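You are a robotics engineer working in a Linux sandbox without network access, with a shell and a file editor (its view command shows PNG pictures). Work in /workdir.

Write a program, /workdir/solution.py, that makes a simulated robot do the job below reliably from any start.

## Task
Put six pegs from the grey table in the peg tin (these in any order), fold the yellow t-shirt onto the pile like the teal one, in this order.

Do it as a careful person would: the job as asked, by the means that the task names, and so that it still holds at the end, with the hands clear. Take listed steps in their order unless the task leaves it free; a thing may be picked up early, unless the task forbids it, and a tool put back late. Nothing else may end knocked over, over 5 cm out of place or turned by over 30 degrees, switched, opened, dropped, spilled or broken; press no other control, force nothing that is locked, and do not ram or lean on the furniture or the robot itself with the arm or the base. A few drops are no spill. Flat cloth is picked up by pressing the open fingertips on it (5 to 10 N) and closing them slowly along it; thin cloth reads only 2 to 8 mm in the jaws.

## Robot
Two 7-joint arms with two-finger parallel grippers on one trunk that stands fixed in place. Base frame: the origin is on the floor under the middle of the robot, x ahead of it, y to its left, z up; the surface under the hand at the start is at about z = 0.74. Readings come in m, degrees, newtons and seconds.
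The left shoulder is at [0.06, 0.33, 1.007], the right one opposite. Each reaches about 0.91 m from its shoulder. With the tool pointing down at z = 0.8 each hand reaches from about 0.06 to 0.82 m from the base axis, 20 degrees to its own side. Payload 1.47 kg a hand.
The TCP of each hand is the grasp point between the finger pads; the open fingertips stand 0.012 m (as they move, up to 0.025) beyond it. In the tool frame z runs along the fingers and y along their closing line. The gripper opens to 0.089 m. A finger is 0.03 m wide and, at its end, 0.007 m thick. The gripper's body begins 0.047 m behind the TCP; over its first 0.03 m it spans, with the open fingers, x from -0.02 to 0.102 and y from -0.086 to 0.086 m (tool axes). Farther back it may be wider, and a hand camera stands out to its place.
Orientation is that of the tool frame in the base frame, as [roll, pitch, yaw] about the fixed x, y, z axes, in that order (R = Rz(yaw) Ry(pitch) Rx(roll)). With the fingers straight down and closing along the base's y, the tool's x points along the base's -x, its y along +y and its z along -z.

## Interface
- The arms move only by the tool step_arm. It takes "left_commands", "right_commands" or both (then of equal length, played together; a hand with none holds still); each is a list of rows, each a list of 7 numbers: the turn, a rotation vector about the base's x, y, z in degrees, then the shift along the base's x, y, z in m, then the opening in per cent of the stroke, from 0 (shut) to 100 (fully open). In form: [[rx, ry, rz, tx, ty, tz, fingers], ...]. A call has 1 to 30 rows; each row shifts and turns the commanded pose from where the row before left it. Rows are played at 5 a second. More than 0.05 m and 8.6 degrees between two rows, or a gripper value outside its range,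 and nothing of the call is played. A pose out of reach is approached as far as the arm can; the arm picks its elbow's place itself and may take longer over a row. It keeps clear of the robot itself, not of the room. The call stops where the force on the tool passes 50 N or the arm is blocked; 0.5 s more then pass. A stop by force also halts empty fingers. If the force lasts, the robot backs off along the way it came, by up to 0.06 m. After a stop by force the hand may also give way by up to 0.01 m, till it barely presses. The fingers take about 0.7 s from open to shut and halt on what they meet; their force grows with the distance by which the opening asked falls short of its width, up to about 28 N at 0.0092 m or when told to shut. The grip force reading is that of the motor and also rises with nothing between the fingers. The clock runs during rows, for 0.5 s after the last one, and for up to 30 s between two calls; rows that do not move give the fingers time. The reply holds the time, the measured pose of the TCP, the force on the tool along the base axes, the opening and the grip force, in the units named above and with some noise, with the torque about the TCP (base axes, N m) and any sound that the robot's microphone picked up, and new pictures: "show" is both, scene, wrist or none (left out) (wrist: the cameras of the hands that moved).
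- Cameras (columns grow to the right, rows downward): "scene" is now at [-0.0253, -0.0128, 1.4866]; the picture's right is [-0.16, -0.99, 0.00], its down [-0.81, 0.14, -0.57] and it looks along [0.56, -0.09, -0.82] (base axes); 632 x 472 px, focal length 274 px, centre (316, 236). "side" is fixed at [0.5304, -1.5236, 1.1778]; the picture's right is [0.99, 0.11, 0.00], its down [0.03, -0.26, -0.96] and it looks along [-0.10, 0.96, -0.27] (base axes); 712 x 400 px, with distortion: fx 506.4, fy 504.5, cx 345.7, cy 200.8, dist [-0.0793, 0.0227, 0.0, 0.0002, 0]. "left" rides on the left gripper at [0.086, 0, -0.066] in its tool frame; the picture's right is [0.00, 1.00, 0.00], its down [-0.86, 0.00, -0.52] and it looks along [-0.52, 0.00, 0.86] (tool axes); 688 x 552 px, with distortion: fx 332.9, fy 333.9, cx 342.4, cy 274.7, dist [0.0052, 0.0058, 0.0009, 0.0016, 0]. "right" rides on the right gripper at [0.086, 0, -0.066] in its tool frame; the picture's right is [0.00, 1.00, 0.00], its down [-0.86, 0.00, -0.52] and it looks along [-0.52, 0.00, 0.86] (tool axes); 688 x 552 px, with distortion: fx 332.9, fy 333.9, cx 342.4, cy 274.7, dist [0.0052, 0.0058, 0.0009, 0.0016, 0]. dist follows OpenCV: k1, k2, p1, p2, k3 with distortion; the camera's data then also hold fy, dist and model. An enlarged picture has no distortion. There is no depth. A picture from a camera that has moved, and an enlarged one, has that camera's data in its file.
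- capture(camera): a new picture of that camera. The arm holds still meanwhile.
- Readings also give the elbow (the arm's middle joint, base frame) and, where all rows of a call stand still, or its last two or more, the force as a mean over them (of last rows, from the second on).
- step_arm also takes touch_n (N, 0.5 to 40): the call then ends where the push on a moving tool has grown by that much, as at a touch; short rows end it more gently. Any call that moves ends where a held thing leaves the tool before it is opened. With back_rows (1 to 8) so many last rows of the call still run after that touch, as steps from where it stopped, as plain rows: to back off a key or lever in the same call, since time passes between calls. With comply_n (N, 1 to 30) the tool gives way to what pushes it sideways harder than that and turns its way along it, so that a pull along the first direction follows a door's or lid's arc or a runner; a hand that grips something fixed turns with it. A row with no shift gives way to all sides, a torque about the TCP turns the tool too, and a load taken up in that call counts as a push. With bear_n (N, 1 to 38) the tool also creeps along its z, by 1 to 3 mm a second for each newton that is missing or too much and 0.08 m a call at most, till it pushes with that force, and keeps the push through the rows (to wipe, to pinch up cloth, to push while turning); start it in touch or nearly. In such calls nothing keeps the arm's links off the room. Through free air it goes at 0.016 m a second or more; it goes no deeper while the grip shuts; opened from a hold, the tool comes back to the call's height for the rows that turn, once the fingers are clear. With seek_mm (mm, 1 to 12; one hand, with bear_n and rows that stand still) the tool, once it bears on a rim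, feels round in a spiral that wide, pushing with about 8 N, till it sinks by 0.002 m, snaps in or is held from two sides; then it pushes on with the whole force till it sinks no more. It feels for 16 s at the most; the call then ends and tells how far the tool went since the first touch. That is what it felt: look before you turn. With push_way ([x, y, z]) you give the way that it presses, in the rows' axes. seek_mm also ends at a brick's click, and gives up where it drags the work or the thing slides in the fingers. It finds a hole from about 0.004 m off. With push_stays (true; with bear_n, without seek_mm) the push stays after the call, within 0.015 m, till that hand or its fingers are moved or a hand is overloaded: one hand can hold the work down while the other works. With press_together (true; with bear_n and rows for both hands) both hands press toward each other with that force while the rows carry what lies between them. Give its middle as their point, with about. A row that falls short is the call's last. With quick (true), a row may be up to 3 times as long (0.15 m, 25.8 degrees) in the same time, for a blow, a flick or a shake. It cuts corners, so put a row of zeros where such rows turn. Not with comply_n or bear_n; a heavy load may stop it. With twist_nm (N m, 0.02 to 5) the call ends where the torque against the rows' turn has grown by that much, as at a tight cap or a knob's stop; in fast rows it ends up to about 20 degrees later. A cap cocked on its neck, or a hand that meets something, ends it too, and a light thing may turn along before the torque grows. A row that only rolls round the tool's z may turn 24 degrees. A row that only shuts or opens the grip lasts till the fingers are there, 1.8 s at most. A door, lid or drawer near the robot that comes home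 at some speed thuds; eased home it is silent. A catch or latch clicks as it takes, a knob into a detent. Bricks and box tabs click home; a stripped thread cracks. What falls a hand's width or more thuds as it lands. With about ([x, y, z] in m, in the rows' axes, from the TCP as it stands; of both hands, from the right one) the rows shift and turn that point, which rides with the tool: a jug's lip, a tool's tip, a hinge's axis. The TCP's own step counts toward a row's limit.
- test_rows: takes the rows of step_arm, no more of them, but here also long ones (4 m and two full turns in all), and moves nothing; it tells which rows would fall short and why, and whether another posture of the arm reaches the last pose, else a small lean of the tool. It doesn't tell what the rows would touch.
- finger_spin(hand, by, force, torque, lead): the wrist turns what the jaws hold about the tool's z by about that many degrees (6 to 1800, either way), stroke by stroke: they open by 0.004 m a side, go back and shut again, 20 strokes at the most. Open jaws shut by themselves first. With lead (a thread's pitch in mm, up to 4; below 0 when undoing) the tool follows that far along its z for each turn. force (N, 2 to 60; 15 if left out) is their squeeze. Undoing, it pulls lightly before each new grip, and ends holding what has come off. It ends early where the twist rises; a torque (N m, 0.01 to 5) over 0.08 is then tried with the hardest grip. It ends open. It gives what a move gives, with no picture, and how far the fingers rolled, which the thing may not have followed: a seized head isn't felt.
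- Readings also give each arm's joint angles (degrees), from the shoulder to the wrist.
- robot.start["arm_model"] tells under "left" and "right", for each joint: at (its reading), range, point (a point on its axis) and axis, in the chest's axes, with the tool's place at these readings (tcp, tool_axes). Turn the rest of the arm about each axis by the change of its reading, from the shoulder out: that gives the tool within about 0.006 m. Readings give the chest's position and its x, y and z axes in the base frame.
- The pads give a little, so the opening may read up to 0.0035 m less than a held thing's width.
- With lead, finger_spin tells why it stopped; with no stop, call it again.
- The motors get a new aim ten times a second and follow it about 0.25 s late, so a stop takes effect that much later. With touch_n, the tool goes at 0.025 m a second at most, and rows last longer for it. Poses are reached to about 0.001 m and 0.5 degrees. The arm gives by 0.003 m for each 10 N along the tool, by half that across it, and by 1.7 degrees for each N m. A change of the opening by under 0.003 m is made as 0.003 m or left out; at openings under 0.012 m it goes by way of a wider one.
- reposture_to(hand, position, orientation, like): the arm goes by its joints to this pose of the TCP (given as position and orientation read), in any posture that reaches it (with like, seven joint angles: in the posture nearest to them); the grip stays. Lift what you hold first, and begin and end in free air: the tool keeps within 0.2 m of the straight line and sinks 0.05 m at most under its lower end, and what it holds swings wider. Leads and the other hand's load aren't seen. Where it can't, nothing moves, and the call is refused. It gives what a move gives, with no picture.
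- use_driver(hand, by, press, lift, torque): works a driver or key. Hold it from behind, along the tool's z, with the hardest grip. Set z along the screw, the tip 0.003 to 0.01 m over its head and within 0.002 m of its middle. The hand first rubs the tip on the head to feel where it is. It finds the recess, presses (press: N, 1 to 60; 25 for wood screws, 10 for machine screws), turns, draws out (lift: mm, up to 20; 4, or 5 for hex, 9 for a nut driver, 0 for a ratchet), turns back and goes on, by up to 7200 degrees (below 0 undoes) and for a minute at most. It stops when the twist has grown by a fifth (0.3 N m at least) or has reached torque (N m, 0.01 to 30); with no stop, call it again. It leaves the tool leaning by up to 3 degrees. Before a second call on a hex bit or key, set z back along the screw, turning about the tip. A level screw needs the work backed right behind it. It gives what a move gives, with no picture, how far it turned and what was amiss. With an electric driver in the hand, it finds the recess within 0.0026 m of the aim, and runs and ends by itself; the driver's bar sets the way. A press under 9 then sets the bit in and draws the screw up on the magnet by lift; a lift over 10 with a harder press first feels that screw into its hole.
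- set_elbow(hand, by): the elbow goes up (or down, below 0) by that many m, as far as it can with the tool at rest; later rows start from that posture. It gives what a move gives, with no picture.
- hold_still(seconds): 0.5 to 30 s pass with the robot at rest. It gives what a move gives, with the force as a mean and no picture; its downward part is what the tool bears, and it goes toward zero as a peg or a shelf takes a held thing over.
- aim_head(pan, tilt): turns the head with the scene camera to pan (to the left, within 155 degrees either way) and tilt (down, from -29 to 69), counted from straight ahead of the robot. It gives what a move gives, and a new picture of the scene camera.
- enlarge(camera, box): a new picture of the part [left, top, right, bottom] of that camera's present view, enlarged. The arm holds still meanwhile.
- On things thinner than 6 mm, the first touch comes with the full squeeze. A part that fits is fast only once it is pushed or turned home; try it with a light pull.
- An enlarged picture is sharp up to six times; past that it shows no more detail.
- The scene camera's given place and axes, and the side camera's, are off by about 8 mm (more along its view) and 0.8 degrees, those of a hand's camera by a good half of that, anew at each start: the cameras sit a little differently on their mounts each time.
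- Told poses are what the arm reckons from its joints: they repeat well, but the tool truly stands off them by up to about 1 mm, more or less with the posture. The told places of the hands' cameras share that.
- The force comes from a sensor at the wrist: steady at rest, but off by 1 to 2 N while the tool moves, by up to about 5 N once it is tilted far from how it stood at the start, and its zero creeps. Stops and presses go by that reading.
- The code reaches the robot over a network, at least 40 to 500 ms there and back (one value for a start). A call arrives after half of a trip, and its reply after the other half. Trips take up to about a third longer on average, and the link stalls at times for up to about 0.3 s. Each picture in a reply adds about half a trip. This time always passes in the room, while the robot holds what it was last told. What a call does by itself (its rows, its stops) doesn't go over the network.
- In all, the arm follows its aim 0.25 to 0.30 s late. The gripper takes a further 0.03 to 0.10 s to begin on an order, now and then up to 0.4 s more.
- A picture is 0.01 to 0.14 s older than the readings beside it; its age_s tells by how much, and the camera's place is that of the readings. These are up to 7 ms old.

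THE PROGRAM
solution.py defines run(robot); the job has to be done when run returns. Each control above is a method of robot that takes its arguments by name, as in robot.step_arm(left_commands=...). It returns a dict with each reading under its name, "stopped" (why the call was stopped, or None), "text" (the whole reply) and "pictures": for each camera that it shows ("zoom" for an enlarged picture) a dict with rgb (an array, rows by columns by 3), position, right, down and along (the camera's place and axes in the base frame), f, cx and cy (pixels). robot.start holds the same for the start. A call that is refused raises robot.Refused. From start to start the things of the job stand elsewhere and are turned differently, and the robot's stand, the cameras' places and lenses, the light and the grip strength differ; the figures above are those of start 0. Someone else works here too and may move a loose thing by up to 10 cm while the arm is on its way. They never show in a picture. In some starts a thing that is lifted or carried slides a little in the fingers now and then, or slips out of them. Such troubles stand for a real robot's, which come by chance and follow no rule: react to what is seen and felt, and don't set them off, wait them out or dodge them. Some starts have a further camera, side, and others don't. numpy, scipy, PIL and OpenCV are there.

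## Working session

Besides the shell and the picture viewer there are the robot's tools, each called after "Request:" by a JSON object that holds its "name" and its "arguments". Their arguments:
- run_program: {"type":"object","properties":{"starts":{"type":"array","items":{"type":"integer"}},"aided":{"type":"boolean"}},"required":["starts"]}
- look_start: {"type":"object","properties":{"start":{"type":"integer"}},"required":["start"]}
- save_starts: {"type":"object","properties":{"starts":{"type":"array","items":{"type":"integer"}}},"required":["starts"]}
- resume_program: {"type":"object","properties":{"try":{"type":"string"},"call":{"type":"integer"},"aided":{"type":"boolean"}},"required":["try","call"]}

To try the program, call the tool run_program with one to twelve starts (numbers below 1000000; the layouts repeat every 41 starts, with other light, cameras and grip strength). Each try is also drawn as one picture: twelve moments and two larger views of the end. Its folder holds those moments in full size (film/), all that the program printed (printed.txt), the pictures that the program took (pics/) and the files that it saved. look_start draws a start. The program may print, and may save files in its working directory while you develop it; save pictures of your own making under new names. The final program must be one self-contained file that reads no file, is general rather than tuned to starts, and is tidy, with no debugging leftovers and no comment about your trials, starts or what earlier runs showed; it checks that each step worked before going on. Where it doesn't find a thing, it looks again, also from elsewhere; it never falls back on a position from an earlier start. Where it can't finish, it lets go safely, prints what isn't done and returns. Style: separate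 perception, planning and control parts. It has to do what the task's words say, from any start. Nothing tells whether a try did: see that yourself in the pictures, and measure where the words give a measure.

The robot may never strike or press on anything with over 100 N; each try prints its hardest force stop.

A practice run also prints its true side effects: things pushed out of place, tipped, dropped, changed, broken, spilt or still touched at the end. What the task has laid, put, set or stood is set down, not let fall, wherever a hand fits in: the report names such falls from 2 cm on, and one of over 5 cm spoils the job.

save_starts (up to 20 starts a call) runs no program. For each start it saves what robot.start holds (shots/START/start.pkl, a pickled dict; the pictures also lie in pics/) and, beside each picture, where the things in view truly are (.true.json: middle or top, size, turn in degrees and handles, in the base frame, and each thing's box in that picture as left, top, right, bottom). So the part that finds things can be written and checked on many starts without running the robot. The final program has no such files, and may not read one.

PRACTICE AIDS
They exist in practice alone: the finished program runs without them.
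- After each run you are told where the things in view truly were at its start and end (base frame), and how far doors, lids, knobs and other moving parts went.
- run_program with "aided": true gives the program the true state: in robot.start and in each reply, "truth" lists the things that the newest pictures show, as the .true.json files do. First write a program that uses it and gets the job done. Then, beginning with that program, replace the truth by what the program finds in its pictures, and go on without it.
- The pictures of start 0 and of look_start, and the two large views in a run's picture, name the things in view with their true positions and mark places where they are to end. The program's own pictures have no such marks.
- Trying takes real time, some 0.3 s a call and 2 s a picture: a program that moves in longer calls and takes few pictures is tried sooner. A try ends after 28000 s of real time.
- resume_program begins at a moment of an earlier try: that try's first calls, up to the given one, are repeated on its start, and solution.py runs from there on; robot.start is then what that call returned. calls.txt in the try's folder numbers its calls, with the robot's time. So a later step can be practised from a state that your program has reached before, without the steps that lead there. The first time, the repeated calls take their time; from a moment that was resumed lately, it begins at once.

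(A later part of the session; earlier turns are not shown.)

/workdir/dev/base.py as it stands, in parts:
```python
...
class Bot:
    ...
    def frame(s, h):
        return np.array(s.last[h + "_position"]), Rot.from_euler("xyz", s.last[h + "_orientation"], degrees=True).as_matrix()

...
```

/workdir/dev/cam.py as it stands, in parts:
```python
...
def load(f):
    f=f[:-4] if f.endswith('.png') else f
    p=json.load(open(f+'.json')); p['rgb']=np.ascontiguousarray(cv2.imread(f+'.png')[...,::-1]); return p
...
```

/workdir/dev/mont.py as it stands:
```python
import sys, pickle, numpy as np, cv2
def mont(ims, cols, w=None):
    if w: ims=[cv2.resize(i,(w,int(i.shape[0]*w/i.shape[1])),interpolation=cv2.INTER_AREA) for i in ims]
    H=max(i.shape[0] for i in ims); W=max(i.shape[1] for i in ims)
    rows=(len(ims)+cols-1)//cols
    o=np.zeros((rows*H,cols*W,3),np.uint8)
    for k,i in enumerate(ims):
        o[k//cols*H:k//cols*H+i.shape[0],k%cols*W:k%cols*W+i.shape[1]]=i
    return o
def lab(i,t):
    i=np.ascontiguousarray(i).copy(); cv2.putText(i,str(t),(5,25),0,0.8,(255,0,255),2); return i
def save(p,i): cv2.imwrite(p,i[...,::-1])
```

View /workdir/dev/m0.png

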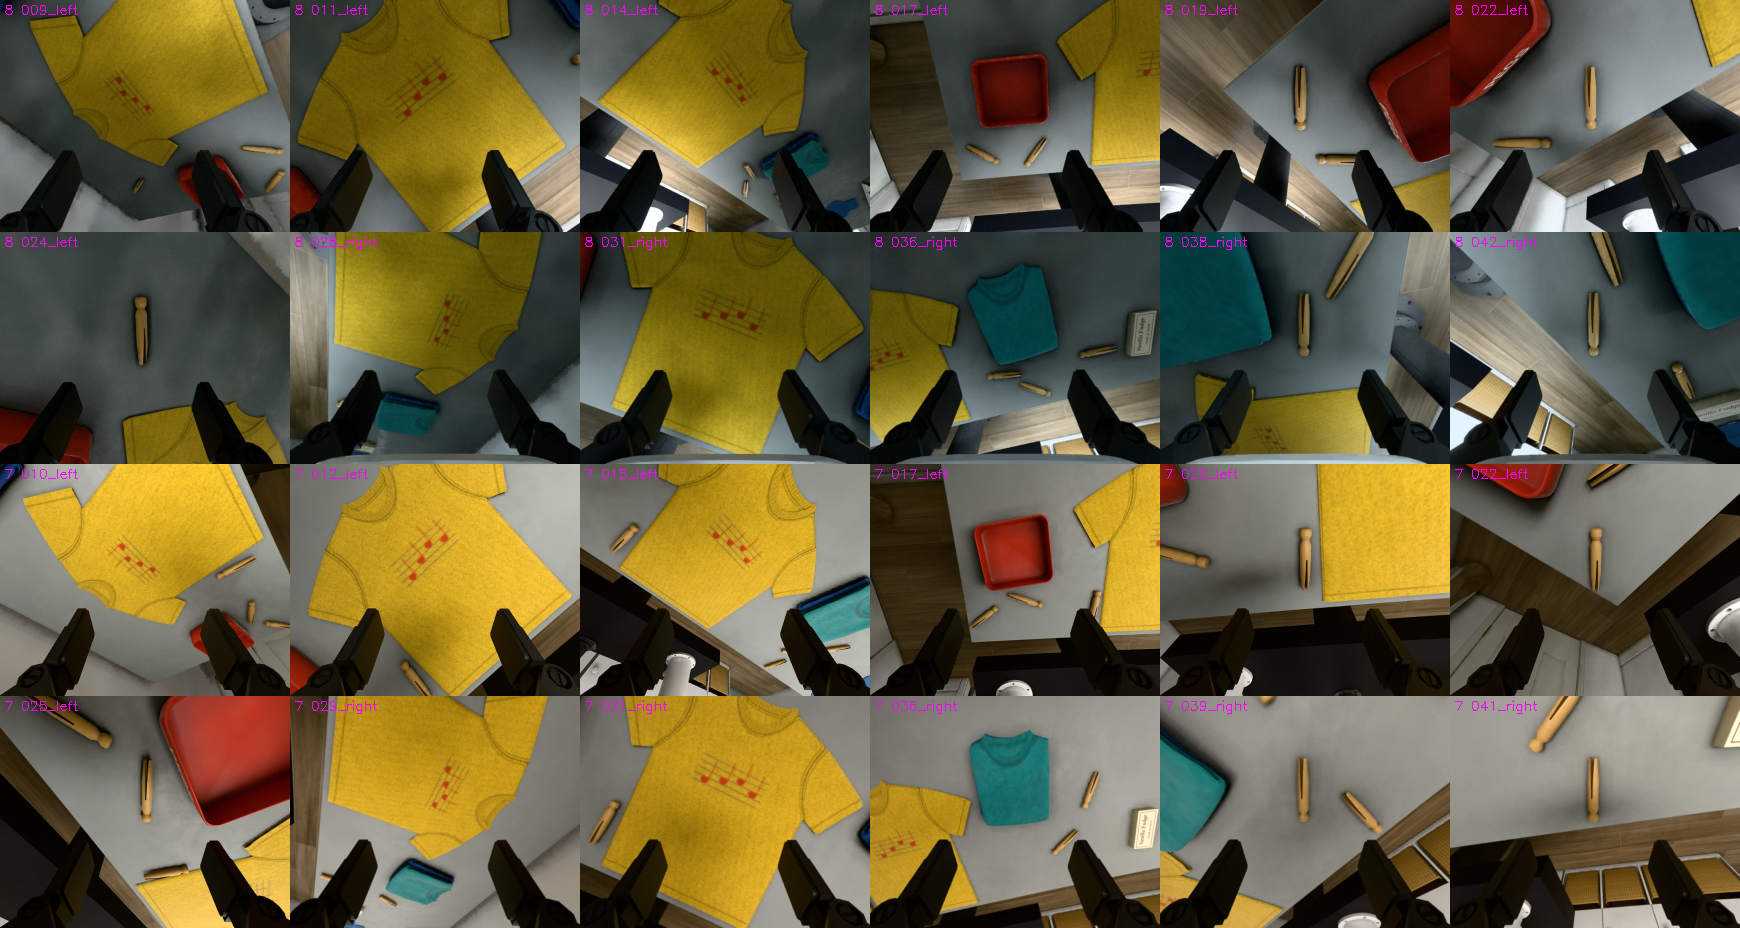

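```bash
mkdir -p /workdir/dev/parts; cd /workdir/dev; cat > parts/0_head.py <<'E'
"""Put six pegs in the peg tin, then fold the yellow t-shirt onto the pile.

Lengths are in metres and angles in degrees, in the base frame unless a Frame is named.
"""
from dataclasses import dataclass, replace

import cv2
import numpy as np
from scipy.optimize import least_squares
from scipy.spatial.transform import Rotation

HANDS = ("left", "right")
SIDE = {"left": 1.0, "right": -1.0}
SHOULDER = {hand: np.array([0.06, 0.33 * SIDE[hand], 1.007]) for hand in HANDS}
STROKE = 0.0888
TIP = 0.0245  # how far nearly shut fingertips stand beyond the TCP

TABLE = 0.74
PEG_COUNT = 6
PEG_LENGTH, PEG_WIDTH = 0.098, 0.015
TIN_HEIGHT = 0.05
PILE_HEIGHT = 0.042


class Trouble(Exception):
    """A step did not work."""


# ------------------------------------------------------------------ geometry

def wrap(angle, period=360.0):
    return (angle + period / 2) % period - period / 2


def unit(angle):
    return np.array([np.cos(np.radians(angle)), np.sin(np.radians(angle))])


def heading(vector):
    return float(np.degrees(np.arctan2(vector[1], vector[0])))


def norm(vector):
    return float(np.linalg.norm(vector))


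@dataclass(frozen=True)
class Frame:
    """A place on the table with a direction: u runs ahead, v to the left."""
    origin: np.ndarray
    angle: float = 0.0

    @property
    def ahead(self):
        return unit(self.angle)

    @property
    def left(self):
        return unit(self.angle + 90)

    def at(self, u, v=0.0):
        return self.origin + np.multiply.outer(u, self.ahead) + np.multiply.outer(v, self.left)

    def local(self, xy):
        return (np.asarray(xy) - self.origin) @ np.array([self.ahead, self.left]).T

    def moved(self, u=0.0, v=0.0, turn=0.0):
        return replace(self, origin=self.at(u, v), angle=self.angle + turn)


@dataclass(frozen=True)
class Box(Frame):
    """A rectangle about the origin of a frame."""
    length: float = 0.0
    width: float = 0.0

    @property
    def size(self):
        return np.array([self.length, self.width])

    @property
    def corners(self):
        return self.at(np.array([1, 1, -1, -1]) * self.length / 2, np.array([1, -1, -1, 1]) * self.width / 2)

    def distance(self, xy):
        """Distance of points from the rectangle, below zero inside it."""
        beyond = np.abs(self.local(xy)) - self.size / 2
        return np.linalg.norm(np.maximum(beyond, 0), axis=-1) + np.minimum(beyond.max(axis=-1), 0)

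E
cat > parts/1_perc.py <<'E'

# ---------------------------------------------------------------- perception

class View:
    """A picture with its camera's geometry, corrected by a mount error (turn in radians, shift)."""

    def __init__(self, picture, mount=np.zeros(6)):
        self.picture = picture
        told = Rotation.from_matrix([picture["right"], picture["down"], picture["along"]])
        self.axes = (Rotation.from_rotvec(mount[:3]) * told).as_matrix()
        self.place = np.array(picture["position"]) + told.inv().apply(mount[3:])

    def rays(self, xy, z):
        """Points at height z over the table, in the camera's axes."""
        return (np.concatenate([xy, np.full_like(xy[..., :1], TABLE + z)], -1) - self.place) @ self.axes.T

    def ground(self, rays, z):
        """Where rays in the camera's axes meet the level z."""
        rays = rays @ self.axes
        return self.place[:2] + rays[:, :2] * ((TABLE + z - self.place[2]) / rays[:, 2:])

    def pixels(self, xy, z):
        rays, picture = self.rays(xy, z), self.picture
        x, y = np.moveaxis(np.clip(rays[..., :2] / np.maximum(rays[..., 2:], 1e-3), -3, 3), -1, 0)
        k1, k2, p1, p2, k3 = picture.get("dist", (0,) * 5)
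        r2 = x * x + y * y
        gain = 1 + r2 * (k1 + r2 * (k2 + r2 * k3))
        column = x * gain + 2 * p1 * x * y + p2 * (r2 + 2 * x * x)
        row = y * gain + 2 * p2 * x * y + p1 * (r2 + 2 * y * y)
        return (np.float32(column * picture["f"] + picture["cx"]),
                np.float32(row * picture.get("fy", picture["f"]) + picture["cy"]))


def chroma(rgb):
    """Log ratios of red to green and green to blue, which hardly change with the light's strength."""
    log = np.log(np.float32(rgb) + 4)
    return log[..., :2] - log[..., 1:]


def grey_point(rgb):
    """The colour cast of a picture, read off its grey parts."""
    small = cv2.resize(rgb, None, fx=0.25, fy=0.25, interpolation=cv2.INTER_AREA).reshape(-1, 3)
    tint = chroma(small)
    grey = (np.linalg.norm(tint, axis=1) < 0.28) & (small.max(axis=1) > 25) & (small.max(axis=1) < 245)
    return np.median(tint[grey], axis=0) if grey.sum() > 300 else np.zeros(2)


class Plan:
    """A view redrawn from straight above at height z: rows run along a box's u, columns along its v."""

    def __init__(self, view, window, z, cell=0.001):
        self.window, self.cell = window, cell
        u, v = np.meshgrid(*(np.arange(-side / 2, side / 2, cell) for side in window.size), indexing="ij")
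        self.xy = window.at(u, v)
        columns, rows = view.pixels(self.xy, z)
        rgb = view.picture["rgb"]
        self.rgb = cv2.remap(rgb, columns, rows, cv2.INTER_LINEAR)
        self.seen = (columns > 1) & (rows > 1) & (columns < rgb.shape[1] - 2) & (rows < rgb.shape[0] - 2)
        tint = chroma(cv2.GaussianBlur(np.float32(self.rgb), (0, 0), 0.8)) - grey_point(rgb)
        self.red, self.yellow = np.moveaxis(tint * self.seen[..., None], -1, 0)

    def place(self, cells):
        """Places of (row, column) pairs."""
        local = np.asarray(cells) * self.cell - self.window.size / 2
        return self.window.at(local[..., 0], local[..., 1])


def calibrate(pictures, window):
    """The mount error of a hand camera that makes its pictures of the flat shirt agree."""
    level = 0.004
    sift = cv2.SIFT_create(3000, contrastThreshold=0.02)
    views, marks = [View(picture) for picture in pictures], []
    for view in views:
        plan = Plan(view, window, level)
        cloth = cv2.dilate(np.uint8(plan.yellow > 0.7), np.ones((5, 5))) & cv2.erode(np.uint8(plan.seen), np.ones((15, 15)))
        grey = cv2.createCLAHE(3.0).apply(plan.rgb[..., 1])
        points, codes = sift.detectAndCompute(grey, cloth)
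        marks.append((plan.place([point.pt[::-1] for point in points]) if len(points) > 1 else None, codes))
    pairs = []
    for i, (first, first_codes) in enumerate(marks):
        for j, (second, second_codes) in enumerate(marks[:i]):
            if first is None or second is None:
                continue
            near = np.uint8(np.linalg.norm(first[:, None] - second, axis=2) < 0.03)
            found = [(two[0].queryIdx, two[0].trainIdx)
                     for two in cv2.BFMatcher().knnMatch(first_codes, second_codes, 2, mask=near)
                     if len(two) == 2 and two[0].distance < 0.7 * two[1].distance]
            if len(found) >= 10:
                a, b = np.transpose(found)
                pairs.append((i, views[i].rays(first[a], level), j, views[j].rays(second[b], level)))
    if len(pairs) < 2:
        return None
    spread = np.array([0.008] * 3 + [0.004] * 3)

    def misfit(mount, ):
        views = [View(picture, mount) for picture in pictures]
        gaps = [(views[i].ground(a, level) - views[j].ground(b, level)).ravel() for i, a, j, b in pairs]
        return np.concatenate([*gaps, 0.001 * mount / spread])

    mount = np.zeros(6)
    for scale in (0.004, 0.001):
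        mount = least_squares(misfit, mount, loss="cauchy", f_scale=scale, x_scale=spread).x
    calibrate.info = ([len(p[1]) for p in pairs], np.percentile(np.abs(misfit(mount)), [50, 80]))
    return mount if np.median(np.abs(misfit(mount))) < 0.0015 else None
E
cat > t1.py <<'E'
import glob,json,time,pickle
exec(open('parts/0_head.py').read()+open('parts/1_perc.py').read())
from cam import load
L=json.load(open('layouts.json')); M={}
for run in sorted(glob.glob('../runs/010_*')):
    s=int(run.split('start')[1]); T=L[str(s%41)]
    for h in HANDS:
        pics=[load(f) for f in sorted(glob.glob(f'{run}/pics/*_{h}.png'))]
        t=time.time(); m=calibrate(pics[2:5],Box(np.array(T['shirt'][:2]),0,0.5,0.54)); M[s,h]=m
        print(s,h,None if m is None else (np.round(np.degrees(m[:3]),2),np.round(m[3:]*1e3,1)),calibrate.info[0],np.round(calibrate.info[1]*1e3,2),round(time.time()-t,1))
pickle.dump(M,open('mounts.pkl','wb'))
E
python3 t1.py
```

```text
12 left (array([-0.29, -0.  , -0.38]), array([-2.6, -0.1,  4.9])) [838, 838, 777] [0.29 0.57] 1.1
12 right (array([ 0.37,  0.45, -0.52]), array([  1.8,  -0.6, -11.4])) [707, 617, 804] [0.29 0.6 ] 1.1
14 left (array([-0.13, -1.48,  4.35]), array([0.6, 2.8, 0.6])) [498, 385, 442] [0.93 1.8 ] 0.8
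14 right (array([-0.07, -0.69,  0.58]), array([-1.8, -0.8, -3.2])) [1190, 1276, 1204] [0.3  0.56] 0.9
17 left (array([-0.17, -0.24,  1.33]), array([-1.5,  1.3,  6.5])) [759, 684, 729] [0.42 0.83] 0.8
17 right (array([0.23, 0.15, 0.57]), array([ 0.6, -6.8,  3.7])) [945, 968, 896] [0.32 0.69] 0.9
18 left (array([-0.33, -0.01,  0.49]), array([-5.9,  1. , -3.8])) [1078, 962, 1066] [0.24 0.5 ] 0.9
18 right (array([ 0.29, -0.29,  0.21]), array([4.3, 0.9, 0.6])) [1061, 1018, 1105] [0.23 0.48] 0.9
20 left (array([ 0.13,  0.2 , -0.56]), array([-1.7, -0.3, -1.5])) [565, 452, 551] [0.39 0.76] 1.1
20 right (array([-0.11,  0.37, -0.15]), array([-2.4, -1.9, -4.4])) [1010, 1005, 1056] [0.27 0.55] 0.9
21 left (array([ 0.06,  0.4 , -0.06]), array([ 0.3, -1.6,  4.4])) [249, 166, 185] [0.38 0.92] 0.9
21 right (array([ 0.07,  0.18, -0.07]), array([-1.6,  2.7,  0.6])) [872, 927, 875] [0.2  0.45] 0.9
22 left (array([ 0.57,  0.14, -0.02]), array([ 0.2,  3. , 11.8])) [596, 523, 516] [0.27 0.55] 0.8
22 right (array([-0.07, -0.22, -0.14]), array([-4.6,  1.8,  0.3])) [936, 901, 1000] [0.21 0.48] 1.1
37 left (array([ 0.1 , -0.7 ,  0.66]), array([-2.5, -0.5,  3.7])) [867, 679, 926] [0.29 0.57] 0.8
37 right (array([ 0.03,  0.31, -0.13]), array([6.3, 4. , 5.8])) [1330, 1311, 1229] [0.19 0.39] 0.9
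38 left (array([-0.18,  0.46, -0.64]), array([-3.9, -1.6,  7.4])) [1111, 956, 967] [0.23 0.48] 0.8
38 right (array([ 0.21, -0.38,  0.2 ]), array([1.1, 0.4, 2.2])) [1065, 1119, 1010] [0.19 0.39] 0.8
6 left (array([-0.46, -0.23, -0.14]), array([ 5.1,  1. , -0.4])) [1060, 1035, 1154] [0.23 0.47] 0.8
6 right (array([-0.04,  0.32,  0.78]), array([-0.5,  4.6, -6.1])) [882, 833, 874] [0.26 0.55] 0.8
7 left (array([-0.23, -0.26, -0.17]), array([-2.8,  0.6, -0.2])) [1405, 1457, 1332] [0.2 0.4] 0.8
7 right (array([-0.02, -0.04, -0.15]), array([1.6, 1.8, 4.2])) [966, 924, 1005] [0.23 0.5 ] 0.8
8 left (array([-0.34, -0.26, -0.31]), array([ 5.9, -3. ,  3.2])) [420, 399, 454] [0.28 0.67] 1.1
8 right (array([ 0.15, -0.08, -0.14]), array([-0.2,  4.3, -0.4])) [449, 406, 465] [0.3  0.72] 0.8
```

```bash
cd /workdir; grep -A1 "cal stop\|park stop" runs/010_start14/log.txt | grep -v "^--" | cut -c1-170 | head -9; for f in runs/010_start14/pics/0{08,09,10,11,12,13,14,15}_left.json; do [ -f $f ] && cat $f | tr -d ' \n' | cut -c1-330 && echo; done; grep -A1 "cal stop" runs/010_start17/log.txt | grep -v "^--" | cut -c1-170 | head -6; head -12 runs/010_start14/calls.txt | cut -c1-150
```

```text
[3.9s real 5] park stop=None
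     l [0.3006, 0.5495, 1.0195] [-60.0, 0.0, -0.0] F [0.0, -0.2, -0.2] o 0.0889 0.0 q [-6, -35, -27, 132, -15, 80, -87]
[9.3s real 17] cal stop=None
     l [0.5985, -0.035, 0.9896] [-121.0, 1.0, -1.0] F [-0.1, -0.3, 0.6] o 0.0889 0.0 q [30, 38, 8, 57, -5, 84, -84]
[12.6s real 22] cal stop=None
     l [0.5872, 0.0185, 0.9089] [-31.0, 24.0, -14.0] F [0.2, -0.3, 0.0] o 0.0889 0.0 q [35, 12, -4, 120, 2, 20, -1]
[15.8s real 28] cal stop=None
     l [0.6393, 0.034, 0.9893] [59.0, 2.0, -1.0] F [0.3, 0.0, -0.4] o 0.0889 0.0 q [36, 38, -16, 58, 10, 84, 82]
[32.8s real 54] cal stop=None
{"position":[0.5529,-0.1078,1.08],"right":[-0.8605,0.5086,-0.0279],"down":[0.4231,0.7443,0.5168],"along":[0.2836,0.4329,-0.8556],"f":332.9,"cx":342.4,"cy":274.7,"fy":333.9,"dist":[0.0052,0.0058,0.0009,0.0016,0],"model":"radial","age_s":0.108}

{"position":[0.6174,0.0028,1.0309],"right":[-0.5059,-0.8625,-0.003],"down":[-0.8614,0.5051,0.0525],"along":[-0.0438,0.0292,-0.9986],"f":332.9,"cx":342.4,"cy":274.7,"fy":333.9,"dist":[0.0052,0.0058,0.0009,0.0016,0],"model":"radial","age_s":0.112}

{"position":[0.6815,0.1107,1.0806],"right":[0.8602,-0.5088,0.0343],"down":[-0.4499,-0.7254,0.5209],"along":[-0.2401,-0.4635,-0.8529],"f":332.9,"cx":342.4,"cy":274.7,"fy":333.9,"dist":[0.0052,0.0058,0.0009,0.0016,0],"model":"radial","age_s":0.129}

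[9.0s real 18] cal stop=None
     l [0.5456, -0.0824, 0.9907] [-127.0, 2.0, -1.0] F [0.0, -0.5, 0.2] o 0.0888 0.1 q [33, 33, 12, 65, -7, 81, -83]
[12.2s real 22] cal stop=None
     l [0.5397, -0.0285, 0.9086] [-37.0, 23.0, -17.0] F [-0.1, 0.7, 0.6] o 0.0888 0.1 q [36, 9, 1, 123, -1, 19, 0]
[15.4s real 27] cal stop=None
     l [0.5932, -0.0179, 0.9894] [53.0, 2.0, -1.0] F [0.0, 0.2, 0.0] o 0.0888 0.1 q [40, 32, -11, 66, 6, 80, 83]
1 3.9 s step_arm
2 5.0 s aim_head
3 5.1 s enlarge
4 5.3 s enlarge
5 5.4 s capture
6 5.6 s capture
7 9.3 s step_arm
8 9.4 s capture
9 12.6 s step_arm
10 12.7 s capture
11 15.8 s step_arm
12 15.9 s capture
```

```bash
cd /workdir/dev; cat > common.py <<'E'
import glob,json,time,pickle,sys
for f in sorted(glob.glob('/workdir/dev/parts/[01]*.py')): exec(open(f).read())
from cam import load
from mont import *
L=json.load(open('/workdir/dev/layouts.json')); M=pickle.load(open('/workdir/dev/mounts.pkl','rb'))
RUNS={int(r.split('start')[1]):r for r in sorted(glob.glob('/workdir/runs/010_*'))}
def views(s,h):
    m=M.get((s,h),np.zeros(6))
    return [View(load(f),m) for f in sorted(glob.glob(f'{RUNS[s]}/pics/*_{h}.png'))]
E
python3 - <<'E'
import json,glob
L=json.load(open('layouts.json'))
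for r in glob.glob('../runs/010_*'):
    s=r.split('start')[1]
    for l in open(r+'/log.txt'):
        if l.startswith('TRUTH'):
            for t in json.loads(l.split(' ',2)[2]):
                if 'teal' in t['name'] and 'teal' not in L[s]: L[s]['teal']=t['centre'][:2]+[t['yaw']+90]; print(s,t)
json.dump(L,open('layouts.json','w'))
E
cat > t2.py <<'E'
exec(open('common.py').read())
import collections
for s in RUNS:
    T=L[str(s)]; out=[]
    for h in HANDS:
        V=views(s,h); pg=[];
        for v in V[-3:]:
            c=v.ground(np.array([[0,-0.14,1.]]),0)[0]
            p=min(T['pegs'],key=lambda p:norm(np.array(p[:2])-c))
            P=Plan(v,Box(np.array(p[:2]),p[2],0.08,0.011),0.009); ok=P.rgb.max(2)>0.5*np.median(P.rgb.max(2))
            pg.append(np.c_[P.red[ok],P.yellow[ok]])
        pg=np.concatenate(pg)
        P=Plan(V[3],Box(np.array(T['shirt'][:2])-[.1,0],0,0.15,0.25),0.004); ok=P.seen&(P.yellow>.5); sh=np.c_[P.red[ok],P.yellow[ok]]
        f=lambda x:'%s %s r%s'%(np.round(np.percentile(x[:,0],[10,90]),2),np.round(np.percentile(x[:,1],[10,90]),2),np.round(np.percentile(x[:,0]/x[:,1],[10,50,90]),2))
        print(s,h[0],'peg',f(pg),'shirt',f(sh))
E
python3 t2.py
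```

```text
22 {'name': 'folded teal t-shirt', 'centre': [0.766, -0.336, 0.771], 'size': [0.189, 0.229, 0.021], 'yaw': -81.0, 'tilt': 0, 'foot_top_z': [0.761, 0.782]}
38 {'name': 'folded teal t-shirt', 'centre': [0.713, -0.462, 0.771], 'size': [0.189, 0.229, 0.021], 'yaw': -61.0, 'tilt': 0, 'foot_top_z': [0.761, 0.782]}
17 {'name': 'folded teal t-shirt', 'centre': [0.643, -0.473, 0.771], 'size': [0.189, 0.229, 0.021], 'yaw': -95.0, 'tilt': 0, 'foot_top_z': [0.761, 0.782]}
20 {'name': 'folded teal t-shirt', 'centre': [0.795, -0.356, 0.771], 'size': [0.189, 0.229, 0.021], 'yaw': -110.0, 'tilt': 0, 'foot_top_z': [0.761, 0.782]}
12 l peg [0.24 0.32] [0.41 0.82] r[0.39 0.51 0.59] shirt [0.22 0.24] [1.3  2.27] r[0.1  0.13 0.17]
12 r peg [0.24 0.32] [0.47 0.77] r[0.4  0.48 0.54] shirt [0.22 0.24] [1.62 2.42] r[0.1  0.11 0.14]
14 l peg [0.25 0.33] [0.39 0.82] r[0.39 0.52 0.65] shirt [0.23 0.25] [1.28 1.9 ] r[0.13 0.16 0.18]
14 r peg [0.25 0.33] [0.43 0.8 ] r[0.4  0.52 0.6 ] shirt [0.24 0.25] [1.49 2.01] r[0.12 0.14 0.16]
17 l peg [0.27 0.36] [0.45 1.1 ] r[0.32 0.47 0.6 ] shirt [0.22 0.24] [1.09 1.81] r[0.13 0.17 0.2 ]
17 r peg [0.25 0.32] [0.41 0.72] r[0.44 0.53 0.6 ] shirt [0.23 0.25] [1.4  1.99] r[0.12 0.14 0.17]
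18 l peg [0.25 0.35] [0.39 1.03] r[0.33 0.46 0.63] shirt [0.23 0.24] [1.11 1.69] r[0.14 0.18 0.21]
18 r peg [0.25 0.31] [0.41 0.77] r[0.4  0.49 0.6 ] shirt [0.23 0.24] [1.51 1.88] r[0.13 0.14 0.15]
20 l peg [0.25 0.33] [0.43 0.89] r[0.35 0.47 0.61] shirt [0.22 0.24] [1.04 1.68] r[0.14 0.17 0.22]
20 r peg [0.24 0.29] [0.41 0.62] r[0.47 0.53 0.6 ] shirt [0.23 0.24] [1.33 1.73] r[0.14 0.15 0.17]
21 l peg [0.25 0.38] [0.36 0.88] r[0.42 0.54 0.69] shirt [0.23 0.26] [0.95 1.86] r[0.14 0.2  0.25]
21 r peg [0.24 0.28] [0.36 0.51] r[0.54 0.6  0.69] shirt [0.25 0.26] [1.47 1.94] r[0.13 0.15 0.17]
22 l peg [0.24 0.31] [0.31 0.68] r[0.45 0.62 0.77] shirt [0.23 0.24] [0.9  1.45] r[0.17 0.21 0.25]
22 r peg [0.24 0.28] [0.36 0.53] r[0.53 0.6  0.69] shirt [0.23 0.25] [1.19 1.55] r[0.16 0.17 0.2 ]
37 l peg [0.24 0.31] [0.34 0.61] r[0.49 0.59 0.71] shirt [0.21 0.24] [0.81 1.5 ] r[0.16 0.21 0.26]
37 r peg [0.24 0.29] [0.37 0.55] r[0.52 0.56 0.64] shirt [0.23 0.24] [1.33 1.71] r[0.14 0.15 0.17]
38 l peg [0.29 0.38] [0.53 1.06] r[0.36 0.45 0.56] shirt [0.24 0.27] [1.1 2.3] r[0.12 0.18 0.22]
38 r peg [0.25 0.31] [0.38 0.58] r[0.51 0.57 0.65] shirt [0.26 0.28] [1.47 2.39] r[0.12 0.14 0.18]
6 l peg [0.24 0.34] [0.42 1.05] r[0.32 0.48 0.62] shirt [0.22 0.24] [1.38 1.95] r[0.12 0.15 0.17]
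6 r peg [0.26 0.33] [0.5  0.93] r[0.35 0.46 0.54] shirt [0.23 0.24] [1.6  2.15] r[0.11 0.12 0.14]
7 l peg [0.25 0.32] [0.39 0.78] r[0.4  0.51 0.66] shirt [0.23 0.24] [1.21 1.71] r[0.14 0.17 0.19]
7 r peg [0.26 0.31] [0.47 0.79] r[0.39 0.47 0.55] shirt [0.23 0.24] [1.44 1.92] r[0.12 0.14 0.16]
8 l peg [0.26 0.37] [0.39 0.78] r[0.45 0.58 0.68] shirt [0.26 0.28] [1.35 2.02] r[0.14 0.16 0.2 ]
8 r peg [0.26 0.36] [0.41 0.79] r[0.43 0.57 0.66] shirt [0.26 0.27] [1.41 2.07] r[0.13 0.15 0.18]
```

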